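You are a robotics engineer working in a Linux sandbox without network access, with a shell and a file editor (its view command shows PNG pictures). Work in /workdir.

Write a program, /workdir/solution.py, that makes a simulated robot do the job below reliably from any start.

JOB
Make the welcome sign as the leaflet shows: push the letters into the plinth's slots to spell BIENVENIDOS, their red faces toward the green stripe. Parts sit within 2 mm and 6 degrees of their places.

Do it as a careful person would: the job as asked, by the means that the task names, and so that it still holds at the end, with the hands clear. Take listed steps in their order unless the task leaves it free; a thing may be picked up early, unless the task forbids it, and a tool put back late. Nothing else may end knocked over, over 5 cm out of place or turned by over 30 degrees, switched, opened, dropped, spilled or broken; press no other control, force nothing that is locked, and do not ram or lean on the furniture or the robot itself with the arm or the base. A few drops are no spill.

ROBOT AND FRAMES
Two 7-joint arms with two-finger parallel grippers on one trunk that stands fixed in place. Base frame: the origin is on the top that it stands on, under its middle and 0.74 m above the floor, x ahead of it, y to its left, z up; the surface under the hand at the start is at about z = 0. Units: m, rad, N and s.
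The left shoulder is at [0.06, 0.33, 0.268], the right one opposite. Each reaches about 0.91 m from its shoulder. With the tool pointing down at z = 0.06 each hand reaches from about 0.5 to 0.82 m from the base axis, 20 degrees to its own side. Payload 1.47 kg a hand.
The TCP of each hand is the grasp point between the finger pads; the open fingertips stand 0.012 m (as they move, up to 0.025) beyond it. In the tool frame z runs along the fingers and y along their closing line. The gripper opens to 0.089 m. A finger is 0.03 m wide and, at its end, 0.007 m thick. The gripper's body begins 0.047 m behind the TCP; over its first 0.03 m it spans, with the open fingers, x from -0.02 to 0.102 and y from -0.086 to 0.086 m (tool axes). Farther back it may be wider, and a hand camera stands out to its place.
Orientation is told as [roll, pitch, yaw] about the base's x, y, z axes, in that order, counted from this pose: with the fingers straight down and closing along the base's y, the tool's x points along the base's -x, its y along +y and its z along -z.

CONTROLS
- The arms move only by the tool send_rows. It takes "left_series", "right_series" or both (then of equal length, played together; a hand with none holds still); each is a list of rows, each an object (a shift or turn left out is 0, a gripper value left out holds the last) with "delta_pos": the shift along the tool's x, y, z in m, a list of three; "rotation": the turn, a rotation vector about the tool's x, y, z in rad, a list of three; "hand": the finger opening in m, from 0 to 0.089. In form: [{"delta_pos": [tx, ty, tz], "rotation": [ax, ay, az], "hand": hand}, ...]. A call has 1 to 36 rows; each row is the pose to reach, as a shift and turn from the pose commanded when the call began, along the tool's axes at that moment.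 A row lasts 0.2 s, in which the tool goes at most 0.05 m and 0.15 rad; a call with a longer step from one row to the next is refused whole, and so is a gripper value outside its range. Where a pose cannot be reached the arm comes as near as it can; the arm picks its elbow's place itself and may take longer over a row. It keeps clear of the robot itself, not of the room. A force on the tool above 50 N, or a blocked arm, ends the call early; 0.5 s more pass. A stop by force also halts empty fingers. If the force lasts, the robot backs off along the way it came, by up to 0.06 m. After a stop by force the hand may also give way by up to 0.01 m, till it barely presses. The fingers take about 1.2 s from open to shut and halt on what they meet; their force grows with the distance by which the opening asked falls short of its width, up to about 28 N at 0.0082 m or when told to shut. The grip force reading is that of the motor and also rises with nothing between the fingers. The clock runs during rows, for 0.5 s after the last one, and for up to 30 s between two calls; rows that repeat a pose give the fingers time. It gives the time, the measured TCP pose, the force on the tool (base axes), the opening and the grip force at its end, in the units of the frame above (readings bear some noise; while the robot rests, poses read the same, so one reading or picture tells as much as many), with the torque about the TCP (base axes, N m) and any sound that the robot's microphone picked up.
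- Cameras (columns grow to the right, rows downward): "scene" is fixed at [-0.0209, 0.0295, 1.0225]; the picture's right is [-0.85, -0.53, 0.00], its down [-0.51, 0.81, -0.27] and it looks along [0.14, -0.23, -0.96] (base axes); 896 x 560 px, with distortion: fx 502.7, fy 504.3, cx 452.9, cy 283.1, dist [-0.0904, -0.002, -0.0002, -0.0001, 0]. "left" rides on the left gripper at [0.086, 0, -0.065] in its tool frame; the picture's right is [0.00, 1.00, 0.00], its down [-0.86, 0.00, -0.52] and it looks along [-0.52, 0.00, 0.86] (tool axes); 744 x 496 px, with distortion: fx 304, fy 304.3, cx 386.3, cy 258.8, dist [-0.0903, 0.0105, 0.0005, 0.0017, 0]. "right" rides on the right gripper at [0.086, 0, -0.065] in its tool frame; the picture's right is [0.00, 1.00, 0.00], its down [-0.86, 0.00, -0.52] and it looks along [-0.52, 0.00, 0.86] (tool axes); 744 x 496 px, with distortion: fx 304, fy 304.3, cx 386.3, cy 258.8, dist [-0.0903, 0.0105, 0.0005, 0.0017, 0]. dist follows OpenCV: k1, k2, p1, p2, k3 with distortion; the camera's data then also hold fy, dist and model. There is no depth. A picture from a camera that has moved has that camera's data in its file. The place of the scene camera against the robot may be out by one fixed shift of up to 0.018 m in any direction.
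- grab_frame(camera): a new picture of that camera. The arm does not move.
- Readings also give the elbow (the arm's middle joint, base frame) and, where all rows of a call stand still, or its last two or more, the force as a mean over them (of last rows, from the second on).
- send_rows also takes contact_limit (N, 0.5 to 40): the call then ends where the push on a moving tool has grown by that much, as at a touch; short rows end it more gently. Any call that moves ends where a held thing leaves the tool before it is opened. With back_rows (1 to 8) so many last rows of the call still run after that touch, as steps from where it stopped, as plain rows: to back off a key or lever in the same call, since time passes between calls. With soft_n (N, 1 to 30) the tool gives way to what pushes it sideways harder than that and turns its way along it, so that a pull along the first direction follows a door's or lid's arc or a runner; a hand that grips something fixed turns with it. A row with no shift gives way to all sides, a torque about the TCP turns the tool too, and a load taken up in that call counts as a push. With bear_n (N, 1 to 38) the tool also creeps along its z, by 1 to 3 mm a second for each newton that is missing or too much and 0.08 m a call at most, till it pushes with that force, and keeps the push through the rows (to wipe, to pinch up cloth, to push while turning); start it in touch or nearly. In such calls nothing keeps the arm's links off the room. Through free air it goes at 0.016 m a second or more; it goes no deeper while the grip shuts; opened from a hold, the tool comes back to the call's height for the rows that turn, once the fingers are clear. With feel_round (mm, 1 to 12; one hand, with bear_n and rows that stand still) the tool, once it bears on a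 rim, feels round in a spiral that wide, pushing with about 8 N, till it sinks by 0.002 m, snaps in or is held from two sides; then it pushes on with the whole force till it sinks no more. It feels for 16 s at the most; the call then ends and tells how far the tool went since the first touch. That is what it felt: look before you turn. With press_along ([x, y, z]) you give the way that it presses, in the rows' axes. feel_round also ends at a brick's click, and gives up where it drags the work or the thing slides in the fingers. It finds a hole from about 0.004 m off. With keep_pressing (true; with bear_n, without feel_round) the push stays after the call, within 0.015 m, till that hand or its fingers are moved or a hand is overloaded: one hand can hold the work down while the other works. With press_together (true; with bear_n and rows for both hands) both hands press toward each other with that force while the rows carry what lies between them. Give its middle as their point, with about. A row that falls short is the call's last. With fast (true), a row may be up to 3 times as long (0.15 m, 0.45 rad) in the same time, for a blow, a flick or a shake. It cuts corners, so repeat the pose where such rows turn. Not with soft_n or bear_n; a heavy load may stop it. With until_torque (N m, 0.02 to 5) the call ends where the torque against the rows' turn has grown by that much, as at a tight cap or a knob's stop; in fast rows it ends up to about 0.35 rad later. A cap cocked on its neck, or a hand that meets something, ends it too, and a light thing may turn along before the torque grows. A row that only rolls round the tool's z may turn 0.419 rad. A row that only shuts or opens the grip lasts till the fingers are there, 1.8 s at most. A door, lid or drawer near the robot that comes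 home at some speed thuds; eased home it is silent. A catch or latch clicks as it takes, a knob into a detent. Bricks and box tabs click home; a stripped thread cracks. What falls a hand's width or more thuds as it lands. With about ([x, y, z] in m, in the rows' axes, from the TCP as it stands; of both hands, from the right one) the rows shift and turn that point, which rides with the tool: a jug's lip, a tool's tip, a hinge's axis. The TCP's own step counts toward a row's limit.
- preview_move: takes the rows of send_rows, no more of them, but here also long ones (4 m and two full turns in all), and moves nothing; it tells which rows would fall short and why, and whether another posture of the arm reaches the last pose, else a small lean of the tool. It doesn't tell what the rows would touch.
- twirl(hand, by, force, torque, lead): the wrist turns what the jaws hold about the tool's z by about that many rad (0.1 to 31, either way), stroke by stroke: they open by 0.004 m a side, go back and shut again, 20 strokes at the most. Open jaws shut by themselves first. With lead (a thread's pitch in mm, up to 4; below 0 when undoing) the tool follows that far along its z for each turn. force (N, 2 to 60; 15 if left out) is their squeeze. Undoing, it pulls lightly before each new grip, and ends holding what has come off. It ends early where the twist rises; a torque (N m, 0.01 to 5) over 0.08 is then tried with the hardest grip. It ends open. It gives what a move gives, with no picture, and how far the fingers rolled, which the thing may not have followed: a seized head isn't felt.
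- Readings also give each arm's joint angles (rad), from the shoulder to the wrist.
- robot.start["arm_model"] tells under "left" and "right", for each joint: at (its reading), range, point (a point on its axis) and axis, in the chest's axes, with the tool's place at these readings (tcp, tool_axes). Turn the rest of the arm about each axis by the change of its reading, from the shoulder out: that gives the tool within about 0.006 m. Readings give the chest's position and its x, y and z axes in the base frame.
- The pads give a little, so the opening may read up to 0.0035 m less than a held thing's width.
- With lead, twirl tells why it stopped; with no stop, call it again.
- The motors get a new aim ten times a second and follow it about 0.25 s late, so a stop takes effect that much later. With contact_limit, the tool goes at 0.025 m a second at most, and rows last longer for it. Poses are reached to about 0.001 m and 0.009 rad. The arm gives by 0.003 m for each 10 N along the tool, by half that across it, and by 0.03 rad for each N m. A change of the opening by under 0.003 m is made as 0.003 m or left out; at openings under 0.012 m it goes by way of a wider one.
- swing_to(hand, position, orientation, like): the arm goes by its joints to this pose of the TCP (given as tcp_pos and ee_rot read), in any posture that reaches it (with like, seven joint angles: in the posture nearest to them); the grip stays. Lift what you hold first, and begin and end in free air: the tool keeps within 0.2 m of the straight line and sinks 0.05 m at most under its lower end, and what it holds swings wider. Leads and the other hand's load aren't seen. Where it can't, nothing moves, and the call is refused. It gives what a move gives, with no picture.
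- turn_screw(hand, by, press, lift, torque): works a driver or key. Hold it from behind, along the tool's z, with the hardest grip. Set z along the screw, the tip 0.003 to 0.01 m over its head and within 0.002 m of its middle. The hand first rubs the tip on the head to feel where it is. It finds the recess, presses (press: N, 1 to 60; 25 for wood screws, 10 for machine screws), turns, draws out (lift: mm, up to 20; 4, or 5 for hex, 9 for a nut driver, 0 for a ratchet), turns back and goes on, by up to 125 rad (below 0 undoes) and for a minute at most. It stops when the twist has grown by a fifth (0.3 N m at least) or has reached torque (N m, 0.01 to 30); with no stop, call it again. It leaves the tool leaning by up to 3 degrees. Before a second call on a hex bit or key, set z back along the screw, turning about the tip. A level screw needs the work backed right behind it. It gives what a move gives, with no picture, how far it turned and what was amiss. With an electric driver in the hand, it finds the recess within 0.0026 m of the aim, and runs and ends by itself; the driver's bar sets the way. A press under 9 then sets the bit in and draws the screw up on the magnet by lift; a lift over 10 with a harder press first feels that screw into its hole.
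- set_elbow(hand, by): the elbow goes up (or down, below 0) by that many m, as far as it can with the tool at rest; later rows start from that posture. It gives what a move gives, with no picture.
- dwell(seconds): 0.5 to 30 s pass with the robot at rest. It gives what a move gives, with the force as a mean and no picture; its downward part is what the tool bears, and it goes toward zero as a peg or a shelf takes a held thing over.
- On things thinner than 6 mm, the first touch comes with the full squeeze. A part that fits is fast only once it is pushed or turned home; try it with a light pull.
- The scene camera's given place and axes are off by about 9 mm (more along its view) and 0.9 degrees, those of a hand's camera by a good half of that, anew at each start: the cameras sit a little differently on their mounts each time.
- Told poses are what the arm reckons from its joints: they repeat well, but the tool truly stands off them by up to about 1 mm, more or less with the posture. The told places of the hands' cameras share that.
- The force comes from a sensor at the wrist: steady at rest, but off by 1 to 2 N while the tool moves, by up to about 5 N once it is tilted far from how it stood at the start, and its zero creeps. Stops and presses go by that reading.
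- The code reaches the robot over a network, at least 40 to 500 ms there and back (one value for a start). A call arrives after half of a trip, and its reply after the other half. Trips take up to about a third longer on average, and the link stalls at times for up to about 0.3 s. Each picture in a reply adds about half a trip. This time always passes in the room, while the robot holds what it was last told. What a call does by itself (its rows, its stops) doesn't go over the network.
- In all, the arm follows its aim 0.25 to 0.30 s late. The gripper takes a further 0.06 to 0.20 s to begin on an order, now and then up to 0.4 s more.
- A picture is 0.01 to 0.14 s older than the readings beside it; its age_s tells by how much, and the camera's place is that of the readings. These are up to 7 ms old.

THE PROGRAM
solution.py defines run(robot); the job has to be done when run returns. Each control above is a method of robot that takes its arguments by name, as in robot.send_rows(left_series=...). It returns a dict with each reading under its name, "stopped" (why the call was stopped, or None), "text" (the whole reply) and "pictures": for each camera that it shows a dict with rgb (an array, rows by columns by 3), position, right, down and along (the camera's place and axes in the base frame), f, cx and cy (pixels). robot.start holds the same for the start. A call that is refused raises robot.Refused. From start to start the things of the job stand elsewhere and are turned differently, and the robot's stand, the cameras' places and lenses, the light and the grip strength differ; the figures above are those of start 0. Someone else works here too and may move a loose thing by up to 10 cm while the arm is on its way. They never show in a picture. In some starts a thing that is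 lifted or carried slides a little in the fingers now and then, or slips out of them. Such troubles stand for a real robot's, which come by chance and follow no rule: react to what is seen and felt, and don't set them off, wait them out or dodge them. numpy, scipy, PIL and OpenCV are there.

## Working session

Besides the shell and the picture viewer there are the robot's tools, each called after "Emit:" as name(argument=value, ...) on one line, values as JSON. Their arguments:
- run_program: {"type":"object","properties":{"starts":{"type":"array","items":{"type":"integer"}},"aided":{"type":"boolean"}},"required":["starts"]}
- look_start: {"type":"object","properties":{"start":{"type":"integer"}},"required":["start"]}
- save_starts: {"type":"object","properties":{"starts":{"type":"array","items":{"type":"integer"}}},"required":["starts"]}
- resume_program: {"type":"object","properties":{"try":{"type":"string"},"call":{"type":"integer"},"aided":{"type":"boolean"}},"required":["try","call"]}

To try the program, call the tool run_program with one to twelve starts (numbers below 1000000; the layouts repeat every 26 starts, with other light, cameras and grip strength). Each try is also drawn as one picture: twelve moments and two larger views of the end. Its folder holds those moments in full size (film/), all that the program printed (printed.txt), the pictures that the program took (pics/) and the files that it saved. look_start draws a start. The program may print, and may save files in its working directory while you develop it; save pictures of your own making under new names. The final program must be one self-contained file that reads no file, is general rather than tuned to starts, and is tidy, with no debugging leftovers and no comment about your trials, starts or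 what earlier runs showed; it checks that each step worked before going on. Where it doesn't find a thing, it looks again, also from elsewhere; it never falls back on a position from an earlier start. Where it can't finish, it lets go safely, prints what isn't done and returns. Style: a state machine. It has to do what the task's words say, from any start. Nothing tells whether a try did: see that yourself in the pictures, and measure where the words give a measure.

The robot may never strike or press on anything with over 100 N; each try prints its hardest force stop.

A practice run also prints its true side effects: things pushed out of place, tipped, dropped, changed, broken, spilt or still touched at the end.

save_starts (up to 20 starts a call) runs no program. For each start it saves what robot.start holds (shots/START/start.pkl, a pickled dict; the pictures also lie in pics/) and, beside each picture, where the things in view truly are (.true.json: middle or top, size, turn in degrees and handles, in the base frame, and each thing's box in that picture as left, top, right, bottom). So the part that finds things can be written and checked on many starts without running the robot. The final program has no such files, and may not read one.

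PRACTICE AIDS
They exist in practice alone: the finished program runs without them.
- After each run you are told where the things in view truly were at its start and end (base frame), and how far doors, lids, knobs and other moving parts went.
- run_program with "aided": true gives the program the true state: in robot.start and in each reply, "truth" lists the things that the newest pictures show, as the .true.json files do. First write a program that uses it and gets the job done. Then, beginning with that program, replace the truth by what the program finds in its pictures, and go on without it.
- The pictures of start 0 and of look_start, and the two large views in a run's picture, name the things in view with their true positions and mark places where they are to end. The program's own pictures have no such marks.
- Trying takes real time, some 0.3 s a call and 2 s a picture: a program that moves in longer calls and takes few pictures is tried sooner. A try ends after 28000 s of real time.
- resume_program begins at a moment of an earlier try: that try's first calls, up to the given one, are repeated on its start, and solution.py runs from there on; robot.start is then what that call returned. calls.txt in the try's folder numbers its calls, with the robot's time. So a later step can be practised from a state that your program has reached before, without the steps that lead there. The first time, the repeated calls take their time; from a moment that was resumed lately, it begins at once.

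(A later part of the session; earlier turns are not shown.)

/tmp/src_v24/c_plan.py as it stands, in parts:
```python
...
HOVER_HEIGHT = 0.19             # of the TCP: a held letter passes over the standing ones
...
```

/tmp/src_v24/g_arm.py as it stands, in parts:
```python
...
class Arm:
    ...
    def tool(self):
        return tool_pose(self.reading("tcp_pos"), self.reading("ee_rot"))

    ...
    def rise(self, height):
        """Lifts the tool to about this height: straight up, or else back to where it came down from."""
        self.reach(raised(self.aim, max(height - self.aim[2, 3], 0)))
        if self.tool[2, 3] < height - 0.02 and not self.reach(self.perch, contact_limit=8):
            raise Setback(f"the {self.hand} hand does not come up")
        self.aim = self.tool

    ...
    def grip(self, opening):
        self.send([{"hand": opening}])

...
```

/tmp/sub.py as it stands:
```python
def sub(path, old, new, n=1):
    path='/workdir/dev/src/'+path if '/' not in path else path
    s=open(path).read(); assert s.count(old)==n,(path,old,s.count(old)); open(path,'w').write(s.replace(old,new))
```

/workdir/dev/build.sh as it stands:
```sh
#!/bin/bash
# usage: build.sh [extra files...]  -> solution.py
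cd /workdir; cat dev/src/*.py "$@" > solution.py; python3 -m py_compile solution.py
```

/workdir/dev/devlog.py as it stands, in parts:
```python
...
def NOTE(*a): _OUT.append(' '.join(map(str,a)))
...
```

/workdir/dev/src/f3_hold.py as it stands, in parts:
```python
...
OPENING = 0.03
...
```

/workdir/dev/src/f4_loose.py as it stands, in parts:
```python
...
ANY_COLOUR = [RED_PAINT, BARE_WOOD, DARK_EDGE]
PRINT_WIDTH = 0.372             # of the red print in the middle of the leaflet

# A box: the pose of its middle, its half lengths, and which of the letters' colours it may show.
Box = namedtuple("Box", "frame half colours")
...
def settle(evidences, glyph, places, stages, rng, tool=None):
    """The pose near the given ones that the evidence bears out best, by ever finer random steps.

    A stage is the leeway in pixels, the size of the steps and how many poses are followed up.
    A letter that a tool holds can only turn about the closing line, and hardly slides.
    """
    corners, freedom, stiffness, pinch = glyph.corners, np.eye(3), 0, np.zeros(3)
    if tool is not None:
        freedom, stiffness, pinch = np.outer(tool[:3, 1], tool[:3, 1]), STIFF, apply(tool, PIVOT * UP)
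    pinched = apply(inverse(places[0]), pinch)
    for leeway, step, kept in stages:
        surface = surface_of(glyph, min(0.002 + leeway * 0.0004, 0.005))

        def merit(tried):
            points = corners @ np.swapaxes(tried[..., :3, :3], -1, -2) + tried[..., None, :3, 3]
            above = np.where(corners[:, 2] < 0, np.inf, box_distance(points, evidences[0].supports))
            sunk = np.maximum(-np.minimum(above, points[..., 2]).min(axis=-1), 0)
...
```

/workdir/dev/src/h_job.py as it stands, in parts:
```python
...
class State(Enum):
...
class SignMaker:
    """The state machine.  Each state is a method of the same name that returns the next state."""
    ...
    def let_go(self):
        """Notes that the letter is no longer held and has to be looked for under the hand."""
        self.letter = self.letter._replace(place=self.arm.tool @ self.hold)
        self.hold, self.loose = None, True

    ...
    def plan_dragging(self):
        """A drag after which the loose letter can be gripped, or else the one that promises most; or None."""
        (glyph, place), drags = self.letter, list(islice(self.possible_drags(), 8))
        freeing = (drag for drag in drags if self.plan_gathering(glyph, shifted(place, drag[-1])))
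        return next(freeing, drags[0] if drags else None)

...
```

```bash
cd /workdir/dev; cat /tmp/sub.py; python3 - <<'EOF'
exec(open('/tmp/sub.py').read())
sub('src/f4_loose.py', "np.outer(tool[:3, 1], tool[:3, 1]), STIFF, apply", "np.outer(tool[:3, 1], tool[:3, 1]), SLIDE_COST, apply")
sub('src/f4_loose.py', "PRINT_WIDTH = 0.372             # of the red print in the middle of the leaflet\n", "PRINT_WIDTH = 0.372             # of the red print in the middle of the leaflet\nSLIDE_COST = 2e7                # in votes, times the square of how far a held letter would have slid\n")
EOF
./final.sh; ls; cat devlog.py | head -60; cat exp8.py
```

```text
def sub(path, old, new, n=1):
    path='/workdir/dev/src/'+path if '/' not in path else path
    s=open(path).read(); assert s.count(old)==n,(path,old,s.count(old)); open(path,'w').write(s.replace(old,new))
unused ['_', '__init__']
undefined ['refusal', 'setback']
2291 lines
base.py
build.sh
crop.py
dev_samples.py
devlog.py
exp1.py
exp2.py
exp3.py
exp4.py
exp5.py
exp6.py
exp7.py
exp8.py
exp9.py
final.sh
final_v25.py
glyphs.pkl
kin.py
lib.py
m1.png
m2.png
m3.png
model.py
mont.py
ovl.py
src
src_v24


import pickle as _pk, time as _tm, traceback as _tb
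np.set_printoptions(precision=4, suppress=True, linewidth=220)
_LOG=[];TRUTH={};_OUT=[]
def NOTE(*a): _OUT.append(' '.join(map(str,a)))
_print=print
def print(*a): NOTE('>>>',*a);_print(*a)
_call=Cell.call
def _logged(self, control, **a):
    try: r=_call(self, control, **a)
    except Setback as e:
        NOTE('   !!',e);_LOG.append(dict(control=control,args=a,refused=str(e)));raise
    if 'truth' in r: TRUTH['now']=r['truth']
    e=dict(control=control,args=a,reply={k:v for k,v in r.items() if k!='pictures'},tools={h:self.arms[h].tool for h in HANDS},joints={h:self.arms[h].joints for h in HANDS},gaps={h:self.arms[h].gap for h in HANDS},mounts={h:self.arms[h].mount for h in HANDS},n=len(_LOG)+1,job=_snap())
    _LOG.append(e)
    if control=='grab_frame':
        T=self.arms[a['camera']].tool if a['camera']!='scene' else np.eye(4)
        near=[t for t in r.get('truth',[]) if 'letter' in t['name'] and np.linalg.norm(np.array(t['centre'])-apply(T,(0,0,0.032)))<0.03]
        NOTE(f"   #{len(_LOG)} pic {a['camera']}", *[(t['name'][11:],'in tool',(apply(inverse(T),t['centre'])*1000).round(1),t['tilt']) for t in near])
    elif control=='dwell': pass
    elif control=='preview_move':
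        NOTE(f"   #{len(_LOG)} preview {r['text'][:200]}")
    else:
        h=a.get('hand') or ('left' if 'left_series' in a else 'right')
        extra=[l[:120] for l in r['text'].split('\n') if not l.startswith(('left_','right_','clock','chest','head','pictures','truth','stopped')) and 'joints allow' not in l]
        mm=lambda v:' '.join('%.1f'%(x*1000) for x in v)
        NOTE(f"   #{len(_LOG)} {r['clock']} {control[:5]} {h[0]} [{mm(r[h+'_tcp_pos'])}] [{' '.join('%.1f'%x for x in np.degrees(r[h+'_ee_rot']))}] F{r[h+'_force']} g{r[h+'_finger_gap']*1000:.1f}", f"q{np.round(r[h+'_joint angles'],1).tolist()}".replace(' ','') if control=='swing_to' else '', ' '.join(f'{k[:4]}={v}' for k,v in a.items() if k in('contact_limit','bear_n','feel_round','soft_n')), (r['stopped'] or '').split(': ',1)[-1].split(';')[0][:70], *extra)
    return r
Cell.call=_logged
_JOB=[]
def _snap():
    if not _JOB: return {}
    j=_JOB[0];return dict(plinth=j.plinth,filled=11-len(j.empty),empty=list(j.empty),hold=j.hold,letter=j.letter and j.letter.glyph.name,racks=list(j.racks),stock=[(l.glyph.name,l.place) for l in j.stock],easel=j.space.far_side,leaflet=j.space.leaflet and tuple(j.space.leaflet),place=j.letter and j.letter.place)
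def run(robot):
    try:
        _JOB.append(SignMaker(robot))
        if '_run' in globals(): _run(_JOB[0])
        else: _JOB[0].run()
    except Exception: print(_tb.format_exc())
    _pk.dump(_LOG,open('log.pkl','wb'));open('notes.txt','w').write('\n'.join(_OUT)+'\n')
    _print('filled',11-len(_JOB[0].empty),'calls',len(_LOG),'clock',_JOB[0].cell.readings['clock'])
def down(x,y,z,yaw,pitch=0,roll=0): return tool_pose((x,y,z),np.radians([roll,pitch,yaw]))
def _truth_near(p):
    T=[t for t in TRUTH.get('now',[]) if 'letter' in t['name']]
    if not T: return None
    t=min(T,key=lambda t:np.linalg.norm(np.array(t['centre'])-p));return t['name'][11:],((p-np.array(t['centre']))*1000).round(1).tolist(),t['tilt']
_pg=SignMaker.plan_gathering
def _pg2(job,*a):
    P=job.letter.place;NOTE('   vs truth',_truth_near(apply(P,LETTER_MIDDLE)),'tilt %.0f'%np.degrees(np.arccos(np.clip(P[2,2],-1,1))));return _pg(job,*a)
SignMaker.plan_gathering=_pg2
_rng=np.random.default_rng(int(_tm.time()*1000))
def _drop(job):
    arm=job.arm
    goal=arm.best_of(*job.putting_postures(arm.hand,job.hold))
    route=[arm.joints]+job.space.route(arm.hand,arm.joints,goal,arm.other.joints)
    u=_rng.random()
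    if u<0.1 and arm.tool[2,2]<-0.99 and arm.tool[2,3]<0.2:
        arm.go(raised(arm.aim,-_rng.uniform(0.0,0.06)))
        arm.send([{"hand":0.016}]);return
    if u>0.75:
        for via in route[1:]: arm.swing(via)
        arm.go(job.beside_slot(_rng.uniform(0.02,0.09)));arm.send([{"hand":0.016}]);return
    L=np.array([np.linalg.norm(tool_at(arm.hand,a)[:3,3]-tool_at(arm.hand,b)[:3,3])+0.02 for a,b in zip(route,route[1:])])
    k=_rng.choice(len(L),p=L/L.sum());s=_rng.uniform(0,0.9)
    for via in route[1:k+1]: arm.swing(via)
    q=route[k]+s*(route[k+1]-route[k])
    arm.swing(q)
    q2=q+(route[k+1]-q)*min(1,0.09/(L[k]*(1-s)))
    move=inverse(arm.aim)@tool_at(arm.hand,q2);n=max(3,int(np.ceil(np.linalg.norm(turn_of(move))/0.14)))
    arm.send([{"delta_pos":(move[:3,3]*i/n).tolist(),"rotation":(turn_of(move)*i/n).tolist(),**({"hand":0.016} if i==2 else {})} for i in range(1,n+1)])
    arm.aim=arm.tool
_carry=SignMaker.carry;_dropped=set();_P=0.45
def _c(job):
    if job.empty[0] in _dropped: return _carry(job)
    _dropped.add(job.empty[0])
    if _rng.random()>_P: return _carry(job)
    _drop(job);job.arm.grip(0.0);job.setbacks-=1;job.fumbles-=1
    raise Setback('INJECTED '+job.letter.glyph.name)
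SignMaker.carry=_c
```

```bash
cd /workdir/dev; cat > exp10.py <<'EOF'

_P=0.3
_rel=SignMaker.release
def _r(job):
    if job.empty[0]%3==1:
        job.arm.grip(OPENING);job.let_go();job.arm.rise(HOVER_HEIGHT);return State.PRESS
    return _rel(job)
SignMaker.release=_r
_dragged=set();_gat=SignMaker.gather
def _g(job):
    if job.empty[0] not in _dragged:
        _dragged.add(job.empty[0])
        if job.plan_dragging() is not None:
            job.fumbles-=1;return State.DRAG
        NOTE('no drag plan')
    return _gat(job)
SignMaker.gather=_g
EOF
./build.sh dev/devlog.py dev/exp8.py dev/exp10.py
```

```text
(no output)
```

Emit:
run_program(starts=[1,5,9,18], aided=true)

```text
start 1: the program ran to its end; ended at 1249 s after 553 calls; force stops 0; side effects: none; picture: runs/028_start1/film.png
truly, at the start (base frame, m): sign plinth middle [0.241, -0.189, 0.019], turned -81.0 degrees; red letter b middle [0.175, -0.52, 0.043], turned -90.0 degrees; red letter i middle [0.175, 0.21, 0.043], turned -90.0 degrees; red letter e middle [0.235, 0.15, 0.043], turned -90.0 degrees; red letter n middle [0.115, -0.46, 0.043], turned -90.0 degrees; red letter v middle [0.115, 0.21, 0.043], turned -90.0 degrees; red letter e middle [0.235, -0.52, 0.043], turned -90.0 degrees; red letter n middle [0.175, 0.15, 0.043], turned -90.0 degrees; red letter i middle [0.175, -0.46, 0.043], turned -90.0 degrees; red letter d middle [0.115, -0.52, 0.043], turned -90.0 degrees; red letter o middle [0.235, 0.21, 0.043], turned -90.0 degrees; red letter s middle [0.115, 0.15, 0.043], turned -90.0 degrees; leaflet middle [0.465, -0.161, 0.133], turned -99.0 degrees
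truly, at the end (base frame, m): sign plinth middle [0.241, -0.189, 0.019], turned -81.0 degrees; red letter b middle [0.211, -0.004, 0.063], turned -81.0 degrees; red letter i middle [0.217, -0.037, 0.063], turned -81.0 degrees; red letter e middle [0.222, -0.069, 0.063], turned -81.0 degrees; red letter n middle [0.247, -0.229, 0.063], turned -81.0 degrees; red letter v middle [0.235, -0.15, 0.063], turned -81.0 degrees; red letter e middle [0.241, -0.19, 0.063], turned -81.0 degrees; red letter n middle [0.228, -0.108, 0.063], turned -81.0 degrees; red letter i middle [0.253, -0.264, 0.063], turned -81.0 degrees; red letter d middle [0.258, -0.296, 0.063], turned -81.0 degrees; red letter o middle [0.264, -0.335, 0.063], turned -81.0 degrees; red letter s middle [0.27, -0.374, 0.063], turned -81.0 degrees
CARRY: INJECTED N
DRAG: scale < 0
CARRY: INJECTED N
DRAG: scale < 0
CARRY: INJECTED I
DRAG: scale < 0
The sign is done.
filled 11 calls 553 clock 1248.4

start 5: the program ran to its end; ended at 2996 s after 1478 calls; force stops 0; side effects: none; picture: runs/028_start5/film.png
truly, at the start (base frame, m): sign plinth middle [0.217, -0.172, 0.019], turned -80.0 degrees; red letter b middle [0.175, -0.52, 0.043], turned -90.0 degrees; red letter i middle [0.175, 0.21, 0.043], turned -90.0 degrees; red letter e middle [0.235, 0.15, 0.043], turned -90.0 degrees; red letter n middle [0.115, -0.46, 0.043], turned -90.0 degrees; red letter v middle [0.115, 0.21, 0.043], turned -90.0 degrees; red letter e middle [0.235, -0.52, 0.043], turned -90.0 degrees; red letter n middle [0.175, 0.15, 0.043], turned -90.0 degrees; red letter i middle [0.175, -0.46, 0.043], turned -90.0 degrees; red letter d middle [0.115, -0.52, 0.043], turned -90.0 degrees; red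 letter o middle [0.235, 0.21, 0.043], turned -90.0 degrees; red letter s middle [0.115, 0.15, 0.043], turned -90.0 degrees; leaflet middle [0.512, -0.183, 0.133], turned -87.0 degrees
truly, at the end (base frame, m): sign plinth middle [0.217, -0.171, 0.019], turned -80.0 degrees; red letter b middle [0.185, 0.013, 0.063], turned -80.0 degrees; red letter i middle [0.19, -0.02, 0.063], turned -80.0 degrees; red letter e middle [0.196, -0.052, 0.063], turned -80.0 degrees; red letter n middle [0.224, -0.212, 0.063], turned -80.0 degrees; red letter v middle [0.21, -0.134, 0.063], turned -80.0 degrees; red letter e middle [0.217, -0.173, 0.063], turned -80.0 degrees; red letter n middle [0.203, -0.091, 0.063], turned -80.0 degrees; red letter i middle [0.23, -0.246, 0.063], turned -80.0 degrees; red letter d middle [0.236, -0.279, 0.063], turned -80.0 degrees; red letter o middle [0.185, 0.272, 0.005], turned -142.0 degrees; red letter s middle [0.115, 0.15, 0.043], turned -90.0 degrees; handle bar middle [0.075, 0.62, 0.018], turned -90.0 degrees
CARRY: INJECTED D
DRAG: scale < 0
The D has to be put down and gripped afresh.
CARRY: the left arm was stopped on its way
SEARCH: the left hand was stopped short
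The O has to be drawn into the open.
GATHER: the left hand was stopped short
SEARCH: the left hand was stopped short
GATHER: the left hand was stopped short
GATHER: the left hand was stopped short
SEARCH: the left hand was stopped short
GATHER: the left hand was stopped short
GATHER: the left hand was stopped short
GATHER: the left hand was stopped short
GATHER: the left hand was stopped short
GATHER: the left hand was stopped short
SEARCH: the left hand was stopped short
GATHER: the left hand was stopped short
SEARCH: the left hand was stopped short
GATHER: the left hand was stopped short
GATHER: the left hand was stopped short
SEARCH: the left hand was stopped short
GATHER: the left hand was stopped short
SEARCH: the left hand was stopped short
GATHER: the left hand was stopped short
SEARCH: the left hand was stopped short
GATHER: the left hand was stopped short
GATHER: the left hand was stopped short
SEARCH: the left hand was stopped short
GATHER: the left hand was stopped short
SEARCH: the left hand was stopped short
GATHER: the left hand was stopped short
GATHER: the left hand was stopped short
GATHER: the left hand was stopped short
SEARCH: the left hand was stopped short
GATHER: the left hand was stopped short
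GATHER: the left hand was stopped short
SEARCH: the left hand was stopped short
GATHER: the left hand was stopped short
GATHER: the left hand was stopped short
SEARCH: the left hand was stopped short
GATHER: the left hand was stopped short
Not done: the O in slot 10, the S in slot 11
filled 9 calls 1478 clock 2996.1

start 9: the program ran to its end; ended at 1503 s after 719 calls; force stops 0; side effects: none; picture: runs/028_start9/film.png
truly, at the start (base frame, m): sign plinth middle [0.226, -0.156, 0.019], turned -89.0 degrees; red letter b middle [0.175, -0.52, 0.043], turned -90.0 degrees; red letter i middle [0.175, 0.21, 0.043], turned -90.0 degrees; red letter e middle [0.235, 0.15, 0.043], turned -90.0 degrees; red letter n middle [0.115, -0.46, 0.043], turned -90.0 degrees; red letter v middle [0.115, 0.21, 0.043], turned -90.0 degrees; red letter e middle [0.235, -0.52, 0.043], turned -90.0 degrees; red letter n middle [0.175, 0.15, 0.043], turned -90.0 degrees; red letter i middle [0.175, -0.46, 0.043], turned -90.0 degrees; red letter d middle [0.115, -0.52, 0.043], turned -90.0 degrees; red letter o middle [0.235, 0.21, 0.043], turned -90.0 degrees; red letter s middle [0.115, 0.15, 0.043], turned -90.0 degrees; leaflet middle [0.497, -0.144, 0.133], turned -94.0 degrees
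truly, at the end (base frame, m): sign plinth middle [0.226, -0.156, 0.019], turned -89.0 degrees; red letter b middle [0.225, 0.031, 0.063], turned -89.0 degrees; red letter i middle [0.225, -0.002, 0.063], turned -89.0 degrees; red letter e middle [0.225, -0.034, 0.063], turned -89.0 degrees; red letter n middle [0.227, -0.197, 0.063], turned -89.0 degrees; red letter v middle [0.226, -0.117, 0.063], turned -89.0 degrees; red letter e middle [0.226, -0.157, 0.063], turned -89.0 degrees; red letter n middle [0.226, -0.074, 0.063], turned -89.0 degrees; red letter i middle [0.227, -0.231, 0.063], turned -89.0 degrees; red letter d middle [0.228, -0.265, 0.063], turned -89.0 degrees; red letter o middle [0.228, -0.304, 0.063], turned -89.0 degrees; red letter s middle [0.228, -0.343, 0.063], turned -89.0 degrees; handle bar middle [0.075, 0.62, 0.018], turned -90.0 degrees
CARRY: INJECTED B
CARRY: INJECTED I
DRAG: scale < 0
CARRY: INJECTED E
DRAG: scale < 0
CARRY: INJECTED I
DRAG: scale < 0
CARRY: INJECTED O
DRAG: scale < 0
The O has to be put down and gripped afresh.
CARRY: INJECTED S
The sign is done.
filled 11 calls 719 clock 1503.1

start 18: the program ran to its end; ended at 1168 s after 578 calls; force stops 1, the hardest at 64 N; side effects: none; picture: runs/028_start18/film.png
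truly, at the start (base frame, m): sign plinth middle [0.194, -0.206, 0.019], turned -92.0 degrees; red letter b middle [0.125, -0.52, 0.043], turned -90.0 degrees; red letter i middle [0.125, 0.21, 0.043], turned -90.0 degrees; red letter e middle [0.185, 0.15, 0.043], turned -90.0 degrees; red letter n middle [0.065, -0.46, 0.043], turned -90.0 degrees; red letter v middle [0.065, 0.21, 0.043], turned -90.0 degrees; red letter e middle [0.185, -0.52, 0.043], turned -90.0 degrees; red letter n middle [0.125, 0.15, 0.043], turned -90.0 degrees; red letter i middle [0.125, -0.46, 0.043], turned -90.0 degrees; red letter d middle [0.065, -0.52, 0.043], turned -90.0 degrees; red letter o middle [0.185, 0.21, 0.043], turned -90.0 degrees; red letter s middle [0.065, 0.15, 0.043], turned -90.0 degrees; leaflet middle [0.385, -0.054, 0.133], turned -94.0 degrees
truly, at the end (base frame, m): sign plinth middle [0.194, -0.206, 0.019], turned -92.0 degrees; red letter b middle [0.202, -0.019, 0.063], turned -93.0 degrees; red letter i middle [0.2, -0.053, 0.063], turned -92.0 degrees; red letter e middle [0.199, -0.084, 0.063], turned -93.0 degrees; red letter n middle [0.192, -0.247, 0.063], turned -91.0 degrees; red letter v middle [0.196, -0.168, 0.063], turned -92.0 degrees; red letter e middle [0.194, -0.208, 0.063], turned -93.0 degrees; red letter n middle [0.198, -0.124, 0.063], turned -93.0 degrees; red letter i middle [0.191, -0.282, 0.063], turned -92.0 degrees; red letter d middle [0.189, -0.315, 0.063], turned -93.0 degrees; red letter o middle [0.188, -0.355, 0.063], turned -93.0 degrees; red letter s middle [0.186, -0.393, 0.063], turned -93.0 degrees; handle bar middle [0.025, 0.62, 0.018], turned -90.0 degrees; cross divider middle [0.125, 0.595, 0.03], turned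 -90.0 degrees
CARRY: INJECTED N
DRAG: scale < 0
The N has to be put down and gripped afresh.
CARRY: INJECTED O
DRAG: scale < 0
The sign is done.
filled 11 calls 578 clock 1167.7
```

```bash
cd /workdir; grep -n "variety" dev/src/*.py; grep -n ">>>" runs/028_start5/notes.txt | head -12; grep -n -i "force" runs/028_start18/notes.txt | grep -v "cont=" | head; grep -h "pressed" runs/028_*/notes.txt | tr '\n' ' '
```

```text
dev/src/c_plan.py:29:        self.variety = 0.0          # above zero, the choice between postures is partly left to chance
dev/src/c_plan.py:69:        return np.minimum(clearances, AMPLE) + self.rng.normal(0, self.variety, len(clearances))
dev/src/h_job.py:79:            self.space.variety = 0.003 * min(self.fumbles, 3)
391:>>> CARRY: INJECTED D
424:>>> DRAG: scale < 0
456:>>> The D has to be put down and gripped afresh.
559:>>> CARRY: the left arm was stopped on its way
577:>>> SEARCH: the left hand was stopped short
600:>>> The O has to be drawn into the open.
646:>>> GATHER: the left hand was stopped short
667:>>> SEARCH: the left hand was stopped short
699:>>> GATHER: the left hand was stopped short
733:>>> GATHER: the left hand was stopped short
756:>>> SEARCH: the left hand was stopped short
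799:>>> GATHER: the left hand was stopped short
686:   #528 1079.5 send_ r [188.0 -363.1 105.9] [-2.0 -1.2 93.0] F[3.1, -4.4, -0.8] g26.2   the force on the tool passed its limit at 64 N (the readings are from  stops so far: 1, the hardest at 64 N
pressed 0.04136013499765612 pressed 0.14136013499765898 pressed 0.04136013499765612 pressed 0.14136013499765898 pressed -0.2586398650023247 pressed 0.041360134997669995 pressed 0.041360134997669995 pressed -0.05863986500231899 pressed 0.14136013499781164 pressed 0.2413601349978145 pressed 0.5413601349978092 pressed 0.8413601349976929 pressed 0.5413601349976843 pressed 0.34136013499769247 pressed 0.5413601349976843 
```

```bash
cd /workdir; sed -n 540,670p runs/028_start5/notes.txt | cut -c1-230
```

```text
== RELEASE
   #407 793.2 send_ l [236.3 -280.6 94.2] [-0.1 -0.6 99.9] F[-0.2, 0.3, 0.3] g30.4   
   #408 794.7 send_ l [236.8 -279.6 183.4] [-0.1 -0.6 99.9] F[0.5, 0.1, 0.0] g30.4   
== CHOOSE
choose O 0 [('l', 0, 26), ('r', 7, 24), ('r', 14, 22), ('r', 0, 21), ('r', -7, 18), ('r', -14, 16)]
== PICK
   #409 796.9 swing l [291.3 -150.6 195.5] [-4.5 3.3 88.6] F[-0.2, 0.2, 0.3] g30.4 q[-1.0,-0.4,2.0,1.9,0.4,1.0,-0.7]  
   #410 799.3 swing l [150.2 9.9 226.6] [-6.1 -1.5 108.1] F[0.1, 0.3, 0.3] g30.4 q[0.4,-0.7,0.8,2.4,0.4,1.2,-0.3]  
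   #411 801.3 swing l [172.1 194.2 209.2] [-9.6 -0.4 79.3] F[0.2, 0.2, 0.2] g30.4 q[1.3,-1.4,-0.2,3.0,-0.3,1.5,-0.5]  
   #412 802.9 swing l [234.8 208.6 189.5] [0.1 0.0 89.9] F[0.0, 0.2, 0.4] g30.4 q[1.6,-1.4,-0.8,2.8,-0.8,1.6,-0.2]  
   #414 pic left
fit_rack 97 [0.0001 0.0008 0.0031]
   #415 805.5 send_ l [235.7 208.9 109.1] [0.0 0.0 89.9] F[0.1, 0.2, 0.5] g30.4   
   #416 807.8 send_ l [235.4 209.4 69.2] [-0.1 0.0 89.9] F[0.1, 0.3, 0.2] g30.4  cont=8 
   #417 809.3 send_ l [235.4 209.4 69.2] [-0.1 0.0 89.9] F[0.3, -0.2, 0.3] g8.7   
   #418 811.0 send_ l [235.9 209.1 89.2] [-0.1 0.0 89.9] F[-0.1, 0.2, 0.1] g8.7   
   #419 812.4 send_ l [235.8 209.3 190.0] [-0.1 0.0 89.9] F[0.3, 0.2, -0.2] g8.7   
== CARRY
   #420 814.1 swing l [245.7 194.2 214.6] [-0.4 -0.2 97.0] F[-0.1, 0.2, 0.2] g0.0 q[1.6,-1.2,-0.7,2.7,-0.7,1.6,-0.1]  the held thing left the tool heard: thud
>>> CARRY: the left arm was stopped on its way
== RECOVER
   #421 815.6 send_ l [245.6 194.5 214.4] [-0.4 -0.2 97.0] F[-0.1, 0.1, 0.5] g30.0   
   #422 816.4 send_ l [245.6 194.5 214.4] [-0.4 -0.2 97.0] F[-0.1, 0.2, 0.2] g30.0   
   #423 817.3 send_ l [245.6 194.5 214.4] [-0.4 -0.2 97.0] F[0.1, 0.1, 0.2] g30.0   
== FIND_LEAFLET
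== SEARCH
   #424 818.6 swing l [244.3 205.3 215.0] [0.1 -0.1 97.0] F[0.0, 0.0, 0.0] g30.0 q[1.2,-1.1,-0.5,2.8,-0.4,1.4,-0.4]  
   #426 pic left
   #427 824.3 swing l [246.9 184.0 214.7] [0.0 0.0 -82.8] F[0.1, 0.3, 0.2] g30.0 q[1.1,-0.9,-0.3,2.8,-0.3,1.3,2.6]  
   #429 pic left
rough [0.1759 0.2501 0.024 ] [0.1701 0.2616 0.0151] (np.float64(1644.3749063644266), np.float64(0.029879544851718672))
   !! swing_to was refused: it found no way there; nothing moved
   #431 829.7 swing l [219.2 264.1 215.3] [-4.8 -6.5 -93.2] F[0.2, 0.1, 0.4] g30.0 q[0.5,-1.2,-0.2,2.9,-0.1,1.5,2.0]  
   !! swing_to was refused: it found no way there; nothing moved
   #433 831.0 swing l [198.8 285.0 212.6] [-3.5 -11.2 -99.0] F[0.3, 0.2, 0.6] g30.0 q[0.3,-1.3,-0.2,2.9,0.0,1.6,1.6]  
   !! swing_to was refused: it found no way there; nothing moved
   #435 832.2 send_ l [188.7 290.2 210.0] [-1.9 -13.1 -102.3] F[0.2, 0.1, 0.6] g30.0    left hand out of reach, approached as far as the arm can: row 2 (row 2: the arm would meet the robot's body; short by 0.
>>> SEARCH: the left hand was stopped short
== RECOVER
   #436 833.3 send_ l [188.6 290.3 209.9] [-1.9 -13.1 -102.3] F[0.0, 0.1, 0.7] g36.1   
   #437 834.2 send_ l [188.6 290.3 209.9] [-1.9 -13.1 -102.3] F[0.4, 0.1, 0.7] g36.1   
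   #438 835.5 send_ l [188.6 290.3 209.9] [-1.9 -13.1 -102.3] F[0.2, 0.3, 0.6] g30.0   
== FIND_LEAFLET
== SEARCH
   #439 837.6 swing l [243.9 183.1 214.7] [0.0 0.1 -102.1] F[0.1, 0.3, 0.1] g30.0 q[1.4,-1.1,-0.6,2.7,-0.5,1.4,2.6]  
   #441 pic left
   #442 844.0 swing l [248.1 205.2 215.2] [0.1 -0.1 77.8] F[-0.1, 0.2, 0.4] g30.0 q[0.7,-0.9,-0.1,2.8,-0.1,1.3,-1.1]  
   #444 pic left
rough [0.1759 0.2561 0.024 ] [0.17   0.262  0.0146] (np.float64(1657.1487834549305), np.float64(0.024941831687555153))
   #445 848.8 swing l [162.5 227.7 207.8] [-0.3 -14.7 77.8] F[0.1, 0.3, 0.0] g30.0 q[0.7,-1.2,0.3,2.9,0.0,1.6,-1.0]  
   #447 pic left
   #448 853.0 swing l [203.4 272.7 207.6] [0.0 -15.1 -162.1] F[0.0, 0.2, 0.4] g30.0 q[0.5,-1.0,-0.2,2.8,-0.0,1.5,0.7]  
   #450 pic left
   #451 857.2 swing l [170.1 258.2 211.1] [0.2 -3.7 -88.1] F[0.1, 0.7, 0.4] g30.0 q[0.6,-1.5,-0.1,3.0,-0.1,1.6,2.2]  
   #453 pic left
close 3 [0.1694 0.2628 0.0138] (np.float64(1910.7367802672848), np.float64(0.02092597337360769)) [ 0.13  0.96 -0.23]
== GATHER
   vs truth ('o', [0.4, -0.2, -1.2], 105) tilt 103
== DRAG
   vs truth ('o', [0.4, -0.2, -1.2], 105) tilt 103
>>> The O has to be drawn into the open.
drag right [0.1683 0.2577 0.0442] [ 0.  0. -1.] [0.1063 0.0285 0.    ]
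   #454 890.3 swing l [207.0 287.3 243.2] [0.6 -1.2 -110.0] F[-0.1, 0.0, 0.4] g30.0 q[0.1,-1.3,0.1,2.8,0.1,1.6,1.4]  
   #455 893.3 swing l [73.0 552.9 319.3] [-3.6 -22.1 -8.8] F[0.4, 0.4, 0.0] g30.0 q[-1.6,-0.8,-0.2,2.4,0.2,1.7,1.3]  
   #456 895.7 swing l [-236.0 662.9 279.6] [-0.2 -0.6 -2.3] F[0.4, -0.1, -0.1] g30.0 q[-2.2,-0.1,-0.1,2.0,-0.0,1.3,0.8]  
   #457 898.8 swing r [80.9 -162.4 241.8] [2.6 -12.5 8.3] F[-0.5, 1.3, -0.1] g29.6 q[-2.8,-1.8,-0.5,2.7,-0.7,2.5,-0.2]  
   #458 900.3 swing r [150.3 -23.1 286.1] [2.7 -9.4 5.9] F[-0.3, 0.8, -0.4] g29.6 q[-2.7,-1.8,-0.5,2.3,-1.2,2.6,-0.6]  
   #459 902.5 swing r [312.5 256.8 244.7] [7.0 1.0 -10.4] F[-0.2, 1.1, 0.1] g29.6 q[-2.8,-1.2,-1.5,1.3,-1.2,1.7,-1.3]  
   #460 903.9 swing r [168.0 257.9 190.4] [-0.1 -0.1 30.2] F[-0.1, 1.2, -0.1] g29.6 q[-2.6,-1.0,-1.7,1.5,-1.0,1.5,-1.8]  
   #461 905.4 send_ r [168.6 257.6 189.7] [0.0 -0.1 30.1] F[-0.2, 0.9, -0.1] g0.0   
   #462 911.4 send_ r [168.6 257.9 56.5] [0.0 -0.1 30.1] F[-0.3, 1.2, -0.3] g0.0  cont=8 
   #463 914.3 send_ r [168.2 258.2 48.2] [0.0 0.0 30.0] F[-0.5, 0.9, 0.4] g0.0  cont=3 the force on the tool changed by as much as was asked
   #464 915.1 send_ r [167.8 258.5 48.0] [0.0 -0.1 30.1] F[-0.9, 1.2, 1.8] g0.0   
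   #465 920.5 send_ r [274.8 286.1 47.3] [0.0 -0.1 30.0] F[-0.5, 0.9, -0.3] g0.0  cont=10 
   #466 922.1 send_ r [274.1 286.2 190.7] [0.0 -0.1 30.1] F[-0.1, 1.0, 0.1] g0.0   
   #467 923.6 send_ r [273.9 286.4 190.8] [0.0 -0.1 30.1] F[0.0, 1.1, 0.2] g30.0   
== SEARCH
   #468 925.7 swing r [251.6 271.7 220.5] [1.2 -0.8 19.9] F[0.2, 1.3, 0.1] g30.0 q[-2.5,-1.5,-1.1,1.2,-1.7,2.0,-1.7]  
   #469 927.7 swing r [285.4 297.7 216.2] [-0.1 0.0 30.1] F[-0.3, 1.2, 0.2] g30.0 q[-2.1,-1.7,-0.3,1.0,-2.7,2.3,-2.3]  
   #471 pic right
   #472 932.6 swing r [327.7 253.5 192.4] [-10.0 -4.9 -87.0] F[-0.5, 1.3, 0.1] g30.0 q[-2.2,-1.7,-0.3,0.8,-2.6,2.4,-0.3]  
   #473 934.8 swing r [266.5 286.3 215.1] [0.0 0.0 -149.9] F[-0.3, 1.3, -0.1] g30.0 q[-2.1,-1.8,-0.3,1.1,-2.7,2.4,0.9]  
   #475 pic right
rough [0.1939 0.2573 0.005 ] [0.1855 0.2717 0.0052] (np.float64(1836.5762518660536), np.float64(0.014370290240179738))
   #476 939.4 swing r [215.1 289.1 198.1] [-0.1 -15.0 -150.0] F[0.2, 1.2, -0.7] g30.0 q[-2.0,-1.7,-0.1,0.8,-2.7,2.4,1.0]  
   #478 pic right
   #479 945.0 swing r [280.3 226.0 198.4] [-0.2 1.2 16.0] F[-0.3, 1.4, -0.1] g30.0 q[-2.6,-1.7,-0.9,1.4,-1.9,2.2,-1.6]  
   #480 947.0 swing r [185.4 237.0 198.7] [0.0 -14.9 90.2] F[-0.8, 1.0, -0.2] g30.0 q[-2.8,-1.7,-1.1,1.8,-1.7,1.9,-2.6]  
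   #482 pic right
close 2 [0.1849 0.2713 0.0049] (np.float64(2017.0857738218583), np.float64(0.01740329745591589)) [ 0.02  1.   -0.01]
== GATHER
   vs truth ('o', [-0.1, -0.7, -0.5], 90) tilt 90
gather left LAY_DOWN (np.float64(0.0464), np.float64(0.0344), array([-0., -0., -1.]), np.float64(0.0091999931844493)) [ 0.     -3.1147 46.    ] [ 0. -1.  0.]
   #483 975.8 swing r [312.7 190.8 208.4] [0.6 -12.2 40.2] F[-0.3, 1.3, -0.7] g30.0 q[-2.8,-1.8,-0.9,1.8,-1.9,2.1,-2.0]  
   #484 978.0 swing r [89.5 -117.3 232.7] [-5.9 -13.7 39.6] F[0.2, 1.2, -0.4] g30.0 q[-2.8,-1.8,-0.6,2.6,-0.9,2.5,-0.8]  
   #485 980.5 swing r [-250.2 -526.4 355.5] [-7.7 1.9 5.6] F[-0.3, 1.4, 0.0] g30.0 q[-2.3,-0.5,-0.3,2.1,-0.0,1.4,0.5]  
   #486 981.9 swing r [-236.5 -662.7 279.4] [0.4 -0.4 2.6] F[-0.3, 1.3, -0.1] g30.0 q[-2.2,-0.1,-0.1,2.0,-0.0,1.2,0.8]  
   #487 984.9 swing l [-434.1 328.7 630.7] [90.0 -65.6 55.7] F[-0.2, 0.9, 1.2] g30.0 q[-2.2,-0.8,-0.7,2.1,0.8,0.3,1.5]  
   #488 988.9 swing l [19.0 452.6 316.4] [-15.2 -38.0 -162.8] F[0.1, 0.4, 0.7] g30.0 q[-1.8,-0.8,0.6,2.5,2.8,-1.4,2.0]  
   #489 991.0 swing l [267.9 352.2 281.0] [-15.2 -45.8 98.1] F[0.0, 0.9, -0.4] g30.0 q[-0.6,-0.7,1.0,2.4,2.8,-1.2,2.0]  
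   !! swing_to was refused: it found no way there; nothing moved
   #491 992.8 swing l [228.2 331.2 249.0] [-22.1 -16.0 115.5] F[0.1, 0.6, -0.1] g30.0 q[0.0,-0.7,0.4,2.6,2.9,-1.1,2.4]  
   !! swing_to was refused: it found no way there; nothing moved
   #493 994.2 swing l [204.6 312.1 220.0] [-13.6 -4.5 121.0] F[0.2, 0.4, -0.1] g30.0 q[0.4,-0.7,0.1,2.7,3.0,-1.1,2.7]  
   !! swing_to was refused: it found no way there; nothing moved
   #495 995.7 send_ l [182.8 296.9 201.0] [-4.9 -1.3 124.9] F[0.6, 0.5, 0.5] g30.0    left hand out of reach, approached as far as the arm can: row 3 (row 3: the arm would meet the robot's body; short by 0.
>>> GATHER: the left hand was stopped short
== RECOVER
   #496 996.7 send_ l [182.9 297.0 200.9] [-4.9 -1.3 124.9] F[0.4, 0.2, 0.2] g36.1   
   #497 997.6 send_ l [182.9 297.0 200.9] [-4.9 -1.3 124.9] F[0.6, 0.2, 0.5] g36.1   
   #498 998.9 send_ l [182.9 297.0 200.9] [-4.9 -1.3 124.9] F[0.3, 0.3, 0.4] g30.0   
== FIND_LEAFLET
== SEARCH
   #499 1002.5 swing l [149.8 110.9 197.2] [-5.1 -15.3 -95.7] F[0.1, 0.2, 0.6] g30.0 q[2.4,-1.0,-0.8,2.6,2.5,-1.1,0.3]  
   #500 1006.6 swing l [178.2 281.0 215.0] [0.2 0.1 124.7] F[0.3, 0.1, 0.4] g30.0 q[1.8,-1.1,-0.6,2.7,2.6,-1.4,-2.5]  
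   #502 pic left
   #503 1011.9 swing l [187.2 261.2 215.5] [-0.1 0.1 -78.0] F[-0.2, 0.5, 0.5] g30.0 q[1.8,-1.0,-0.6,2.7,2.6,-1.3,0.2]  
   #505 pic left
rough [0.1929 0.2613 0.005 ] [0.1852 0.2715 0.0053] (np.float64(1925.9075592517102), np.float64(0.020033971921653425))
   !! swing_to was refused: it found no way there; nothing moved
   !! swing_to was refused: it found no way there; nothing moved
   #508 1016.7 swing l [186.5 275.7 209.8] [-3.4 -2.1 -84.2] F[0.2, 0.1, 0.4] g30.0 q[1.6,-0.9,-0.6,2.7,2.7,-1.3,-0.2]  
   !! swing_to was refused: it found no way there; nothing moved
   #510 1018.4 send_ l [186.4 287.2 204.4] [-4.6 -6.5 -89.8] F[0.3, 0.2, 0.6] g30.0   
   !! swing_to was refused: it found no way there; nothing moved
   !! swing_to was refused: it found no way there; nothing moved
   #513 1019.6 send_ l [186.5 287.2 204.6] [-4.6 -6.4 -89.7] F[0.4, 0.2, 0.6] g30.0    left hand out of reach, approached as far as the arm can: row 1 (row 1: the arm would meet the robot's body; short by 0.
>>> SEARCH: the left hand was stopped short
== RECOVER
   #514 1020.9 send_ l [186.5 287.2 204.5] [-4.6 -6.4 -89.7] F[0.3, 0.0, 0.7] g36.1   
   #515 1021.7 send_ l [186.5 287.2 204.5] [-4.6 -6.4 -89.7] F[0.3, 0.2, 0.7] g36.1   
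```

```bash
cd /workdir; sed -n 660,700p runs/028_start18/notes.txt | cut -c1-230
```

```text
   #512 1053.5 swing r [209.9 -355.2 190.0] [0.1 0.2 87.3] F[0.4, -0.6, -0.2] g8.7 q[0.2,-0.6,-0.2,2.7,3.0,-1.0,-1.4]  
== APPROACH
   #513 1054.7 send_ r [209.2 -355.5 179.0] [0.1 0.3 87.4] F[-0.2, -0.5, 0.4] g8.7  cont=8 
   #515 pic right ('o', 'in tool', array([-0.6,  0.2, 25.2]), 0)
fit_plinth 238 32 [ 0.0008  0.0003 -0.0009]
spread [ 0.2 -0.6] sag -0.1
   #516 1060.0 send_ r [209.2 -355.8 106.2] [0.0 0.3 87.4] F[-0.1, -0.3, 0.3] g8.7  cont=4 
== GAUGE
   #517 1062.5 send_ r [209.5 -355.9 99.6] [0.1 0.3 87.4] F[-0.1, -0.4, 0.9] g8.7  cont=3 the force on the tool changed by as much as was asked
   #519 pic right ('o', 'in tool', array([-1. , -0.4, 24.6]), 0)
fit_plinth 184 23 [-0.0008 -0.0002  0.0001]
spread [ 0.2 -0.6]
hold [ 0.3197 -1.3024 -0.6687]
   #520 1065.1 send_ r [209.6 -355.7 108.2] [0.0 0.3 87.4] F[-0.1, -0.4, 0.0] g8.7   
== INSERT
   #521 1066.7 send_ r [188.3 -354.5 108.7] [0.0 0.3 87.4] F[0.0, -0.4, 0.3] g8.7  cont=4 
   #522 1068.7 send_ r [189.0 -354.7 99.7] [0.0 0.3 87.4] F[-0.1, -0.4, 0.9] g8.7  cont=5 the force on the tool changed by as much as was asked
short 11.5 [0.1486 1.6181]
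   #523 1069.6 send_ r [188.3 -354.8 108.6] [0.0 0.3 87.4] F[-0.2, -0.6, 0.0] g8.7   
   #524 1070.6 send_ r [188.3 -354.7 108.4] [0.2 0.8 87.4] F[-0.2, -0.3, 0.1] g8.7  cont=4 
   #525 1073.8 send_ r [187.6 -354.4 88.6] [0.0 0.8 87.4] F[-1.1, -0.1, 0.8] g8.7  cont=5 the force on the tool changed by as much as was asked
short 0.4 [0.4674 0.2056]
   #526 1075.6 send_ r [187.8 -354.7 88.5] [0.1 0.5 87.5] F[-2.2, -1.4, 9.7] g8.7  bear=10 soft=2  right hand out of reach, approached as far as the arm can: row 5 (row 5: the arm would meet the robot's body; short by 0
seated 0.3 [0.4661 0.3079]
== RELEASE
   #527 1077.3 send_ r [190.2 -356.6 88.1] [-0.1 0.1 88.6] F[5.4, -10.2, -2.6] g29.3   
   #528 1079.5 send_ r [188.0 -363.1 105.9] [-2.0 -1.2 93.0] F[3.1, -4.4, -0.8] g26.2   the force on the tool passed its limit at 64 N (the readings are from  stops so far: 1, the hardest at 64 N
   #529 1083.7 send_ r [209.5 -354.8 190.2] [0.5 0.7 86.1] F[-0.2, -0.5, 0.3] g27.0  cont=8  stops so far: 1, the hardest at 64 N
== CHOOSE
choose S 0 [('r', 0, 7), ('r', -7, -1), ('r', -14, -21)]
== PICK
   #530 1085.6 swing r [236.2 -216.4 211.8] [-3.7 -3.5 88.5] F[0.2, -0.6, 0.4] g27.0 q[1.3,-0.5,-0.5,2.5,2.9,-1.0,-0.6]   stops so far: 1, the hardest at 64 N
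   !! swing_to was refused: it found no way there; nothing moved
   #532 1087.6 swing r [228.3 -16.1 237.2] [-22.7 11.0 94.3] F[0.2, 0.3, -0.3] g27.0 q[1.1,0.2,0.3,1.9,2.6,-1.2,-0.0]   stops so far: 1, the hardest at 64 N
   !! swing_to was refused: it found no way there; nothing moved
   #534 1089.4 swing r [145.7 81.8 199.8] [-16.7 6.7 96.8] F[0.3, 0.0, -0.1] g27.0 q[1.1,0.5,0.7,1.7,2.5,-1.3,0.3]   stops so far: 1, the hardest at 64 N
   !! swing_to was refused: it found no way there; nothing moved
   #536 1092.0 send_ r [65.8 149.0 189.4] [-0.2 0.0 89.4] F[0.4, -0.5, 0.3] g27.0    stops so far: 1, the hardest at 64 N
   #538 pic right
fit_rack 163 [-0.0004 -0.      0.0014]
   #539 1094.9 send_ r [65.2 149.5 109.3] [-0.2 0.0 89.6] F[-0.1, -0.6, 0.5] g27.0    stops so far: 1, the hardest at 64 N
```

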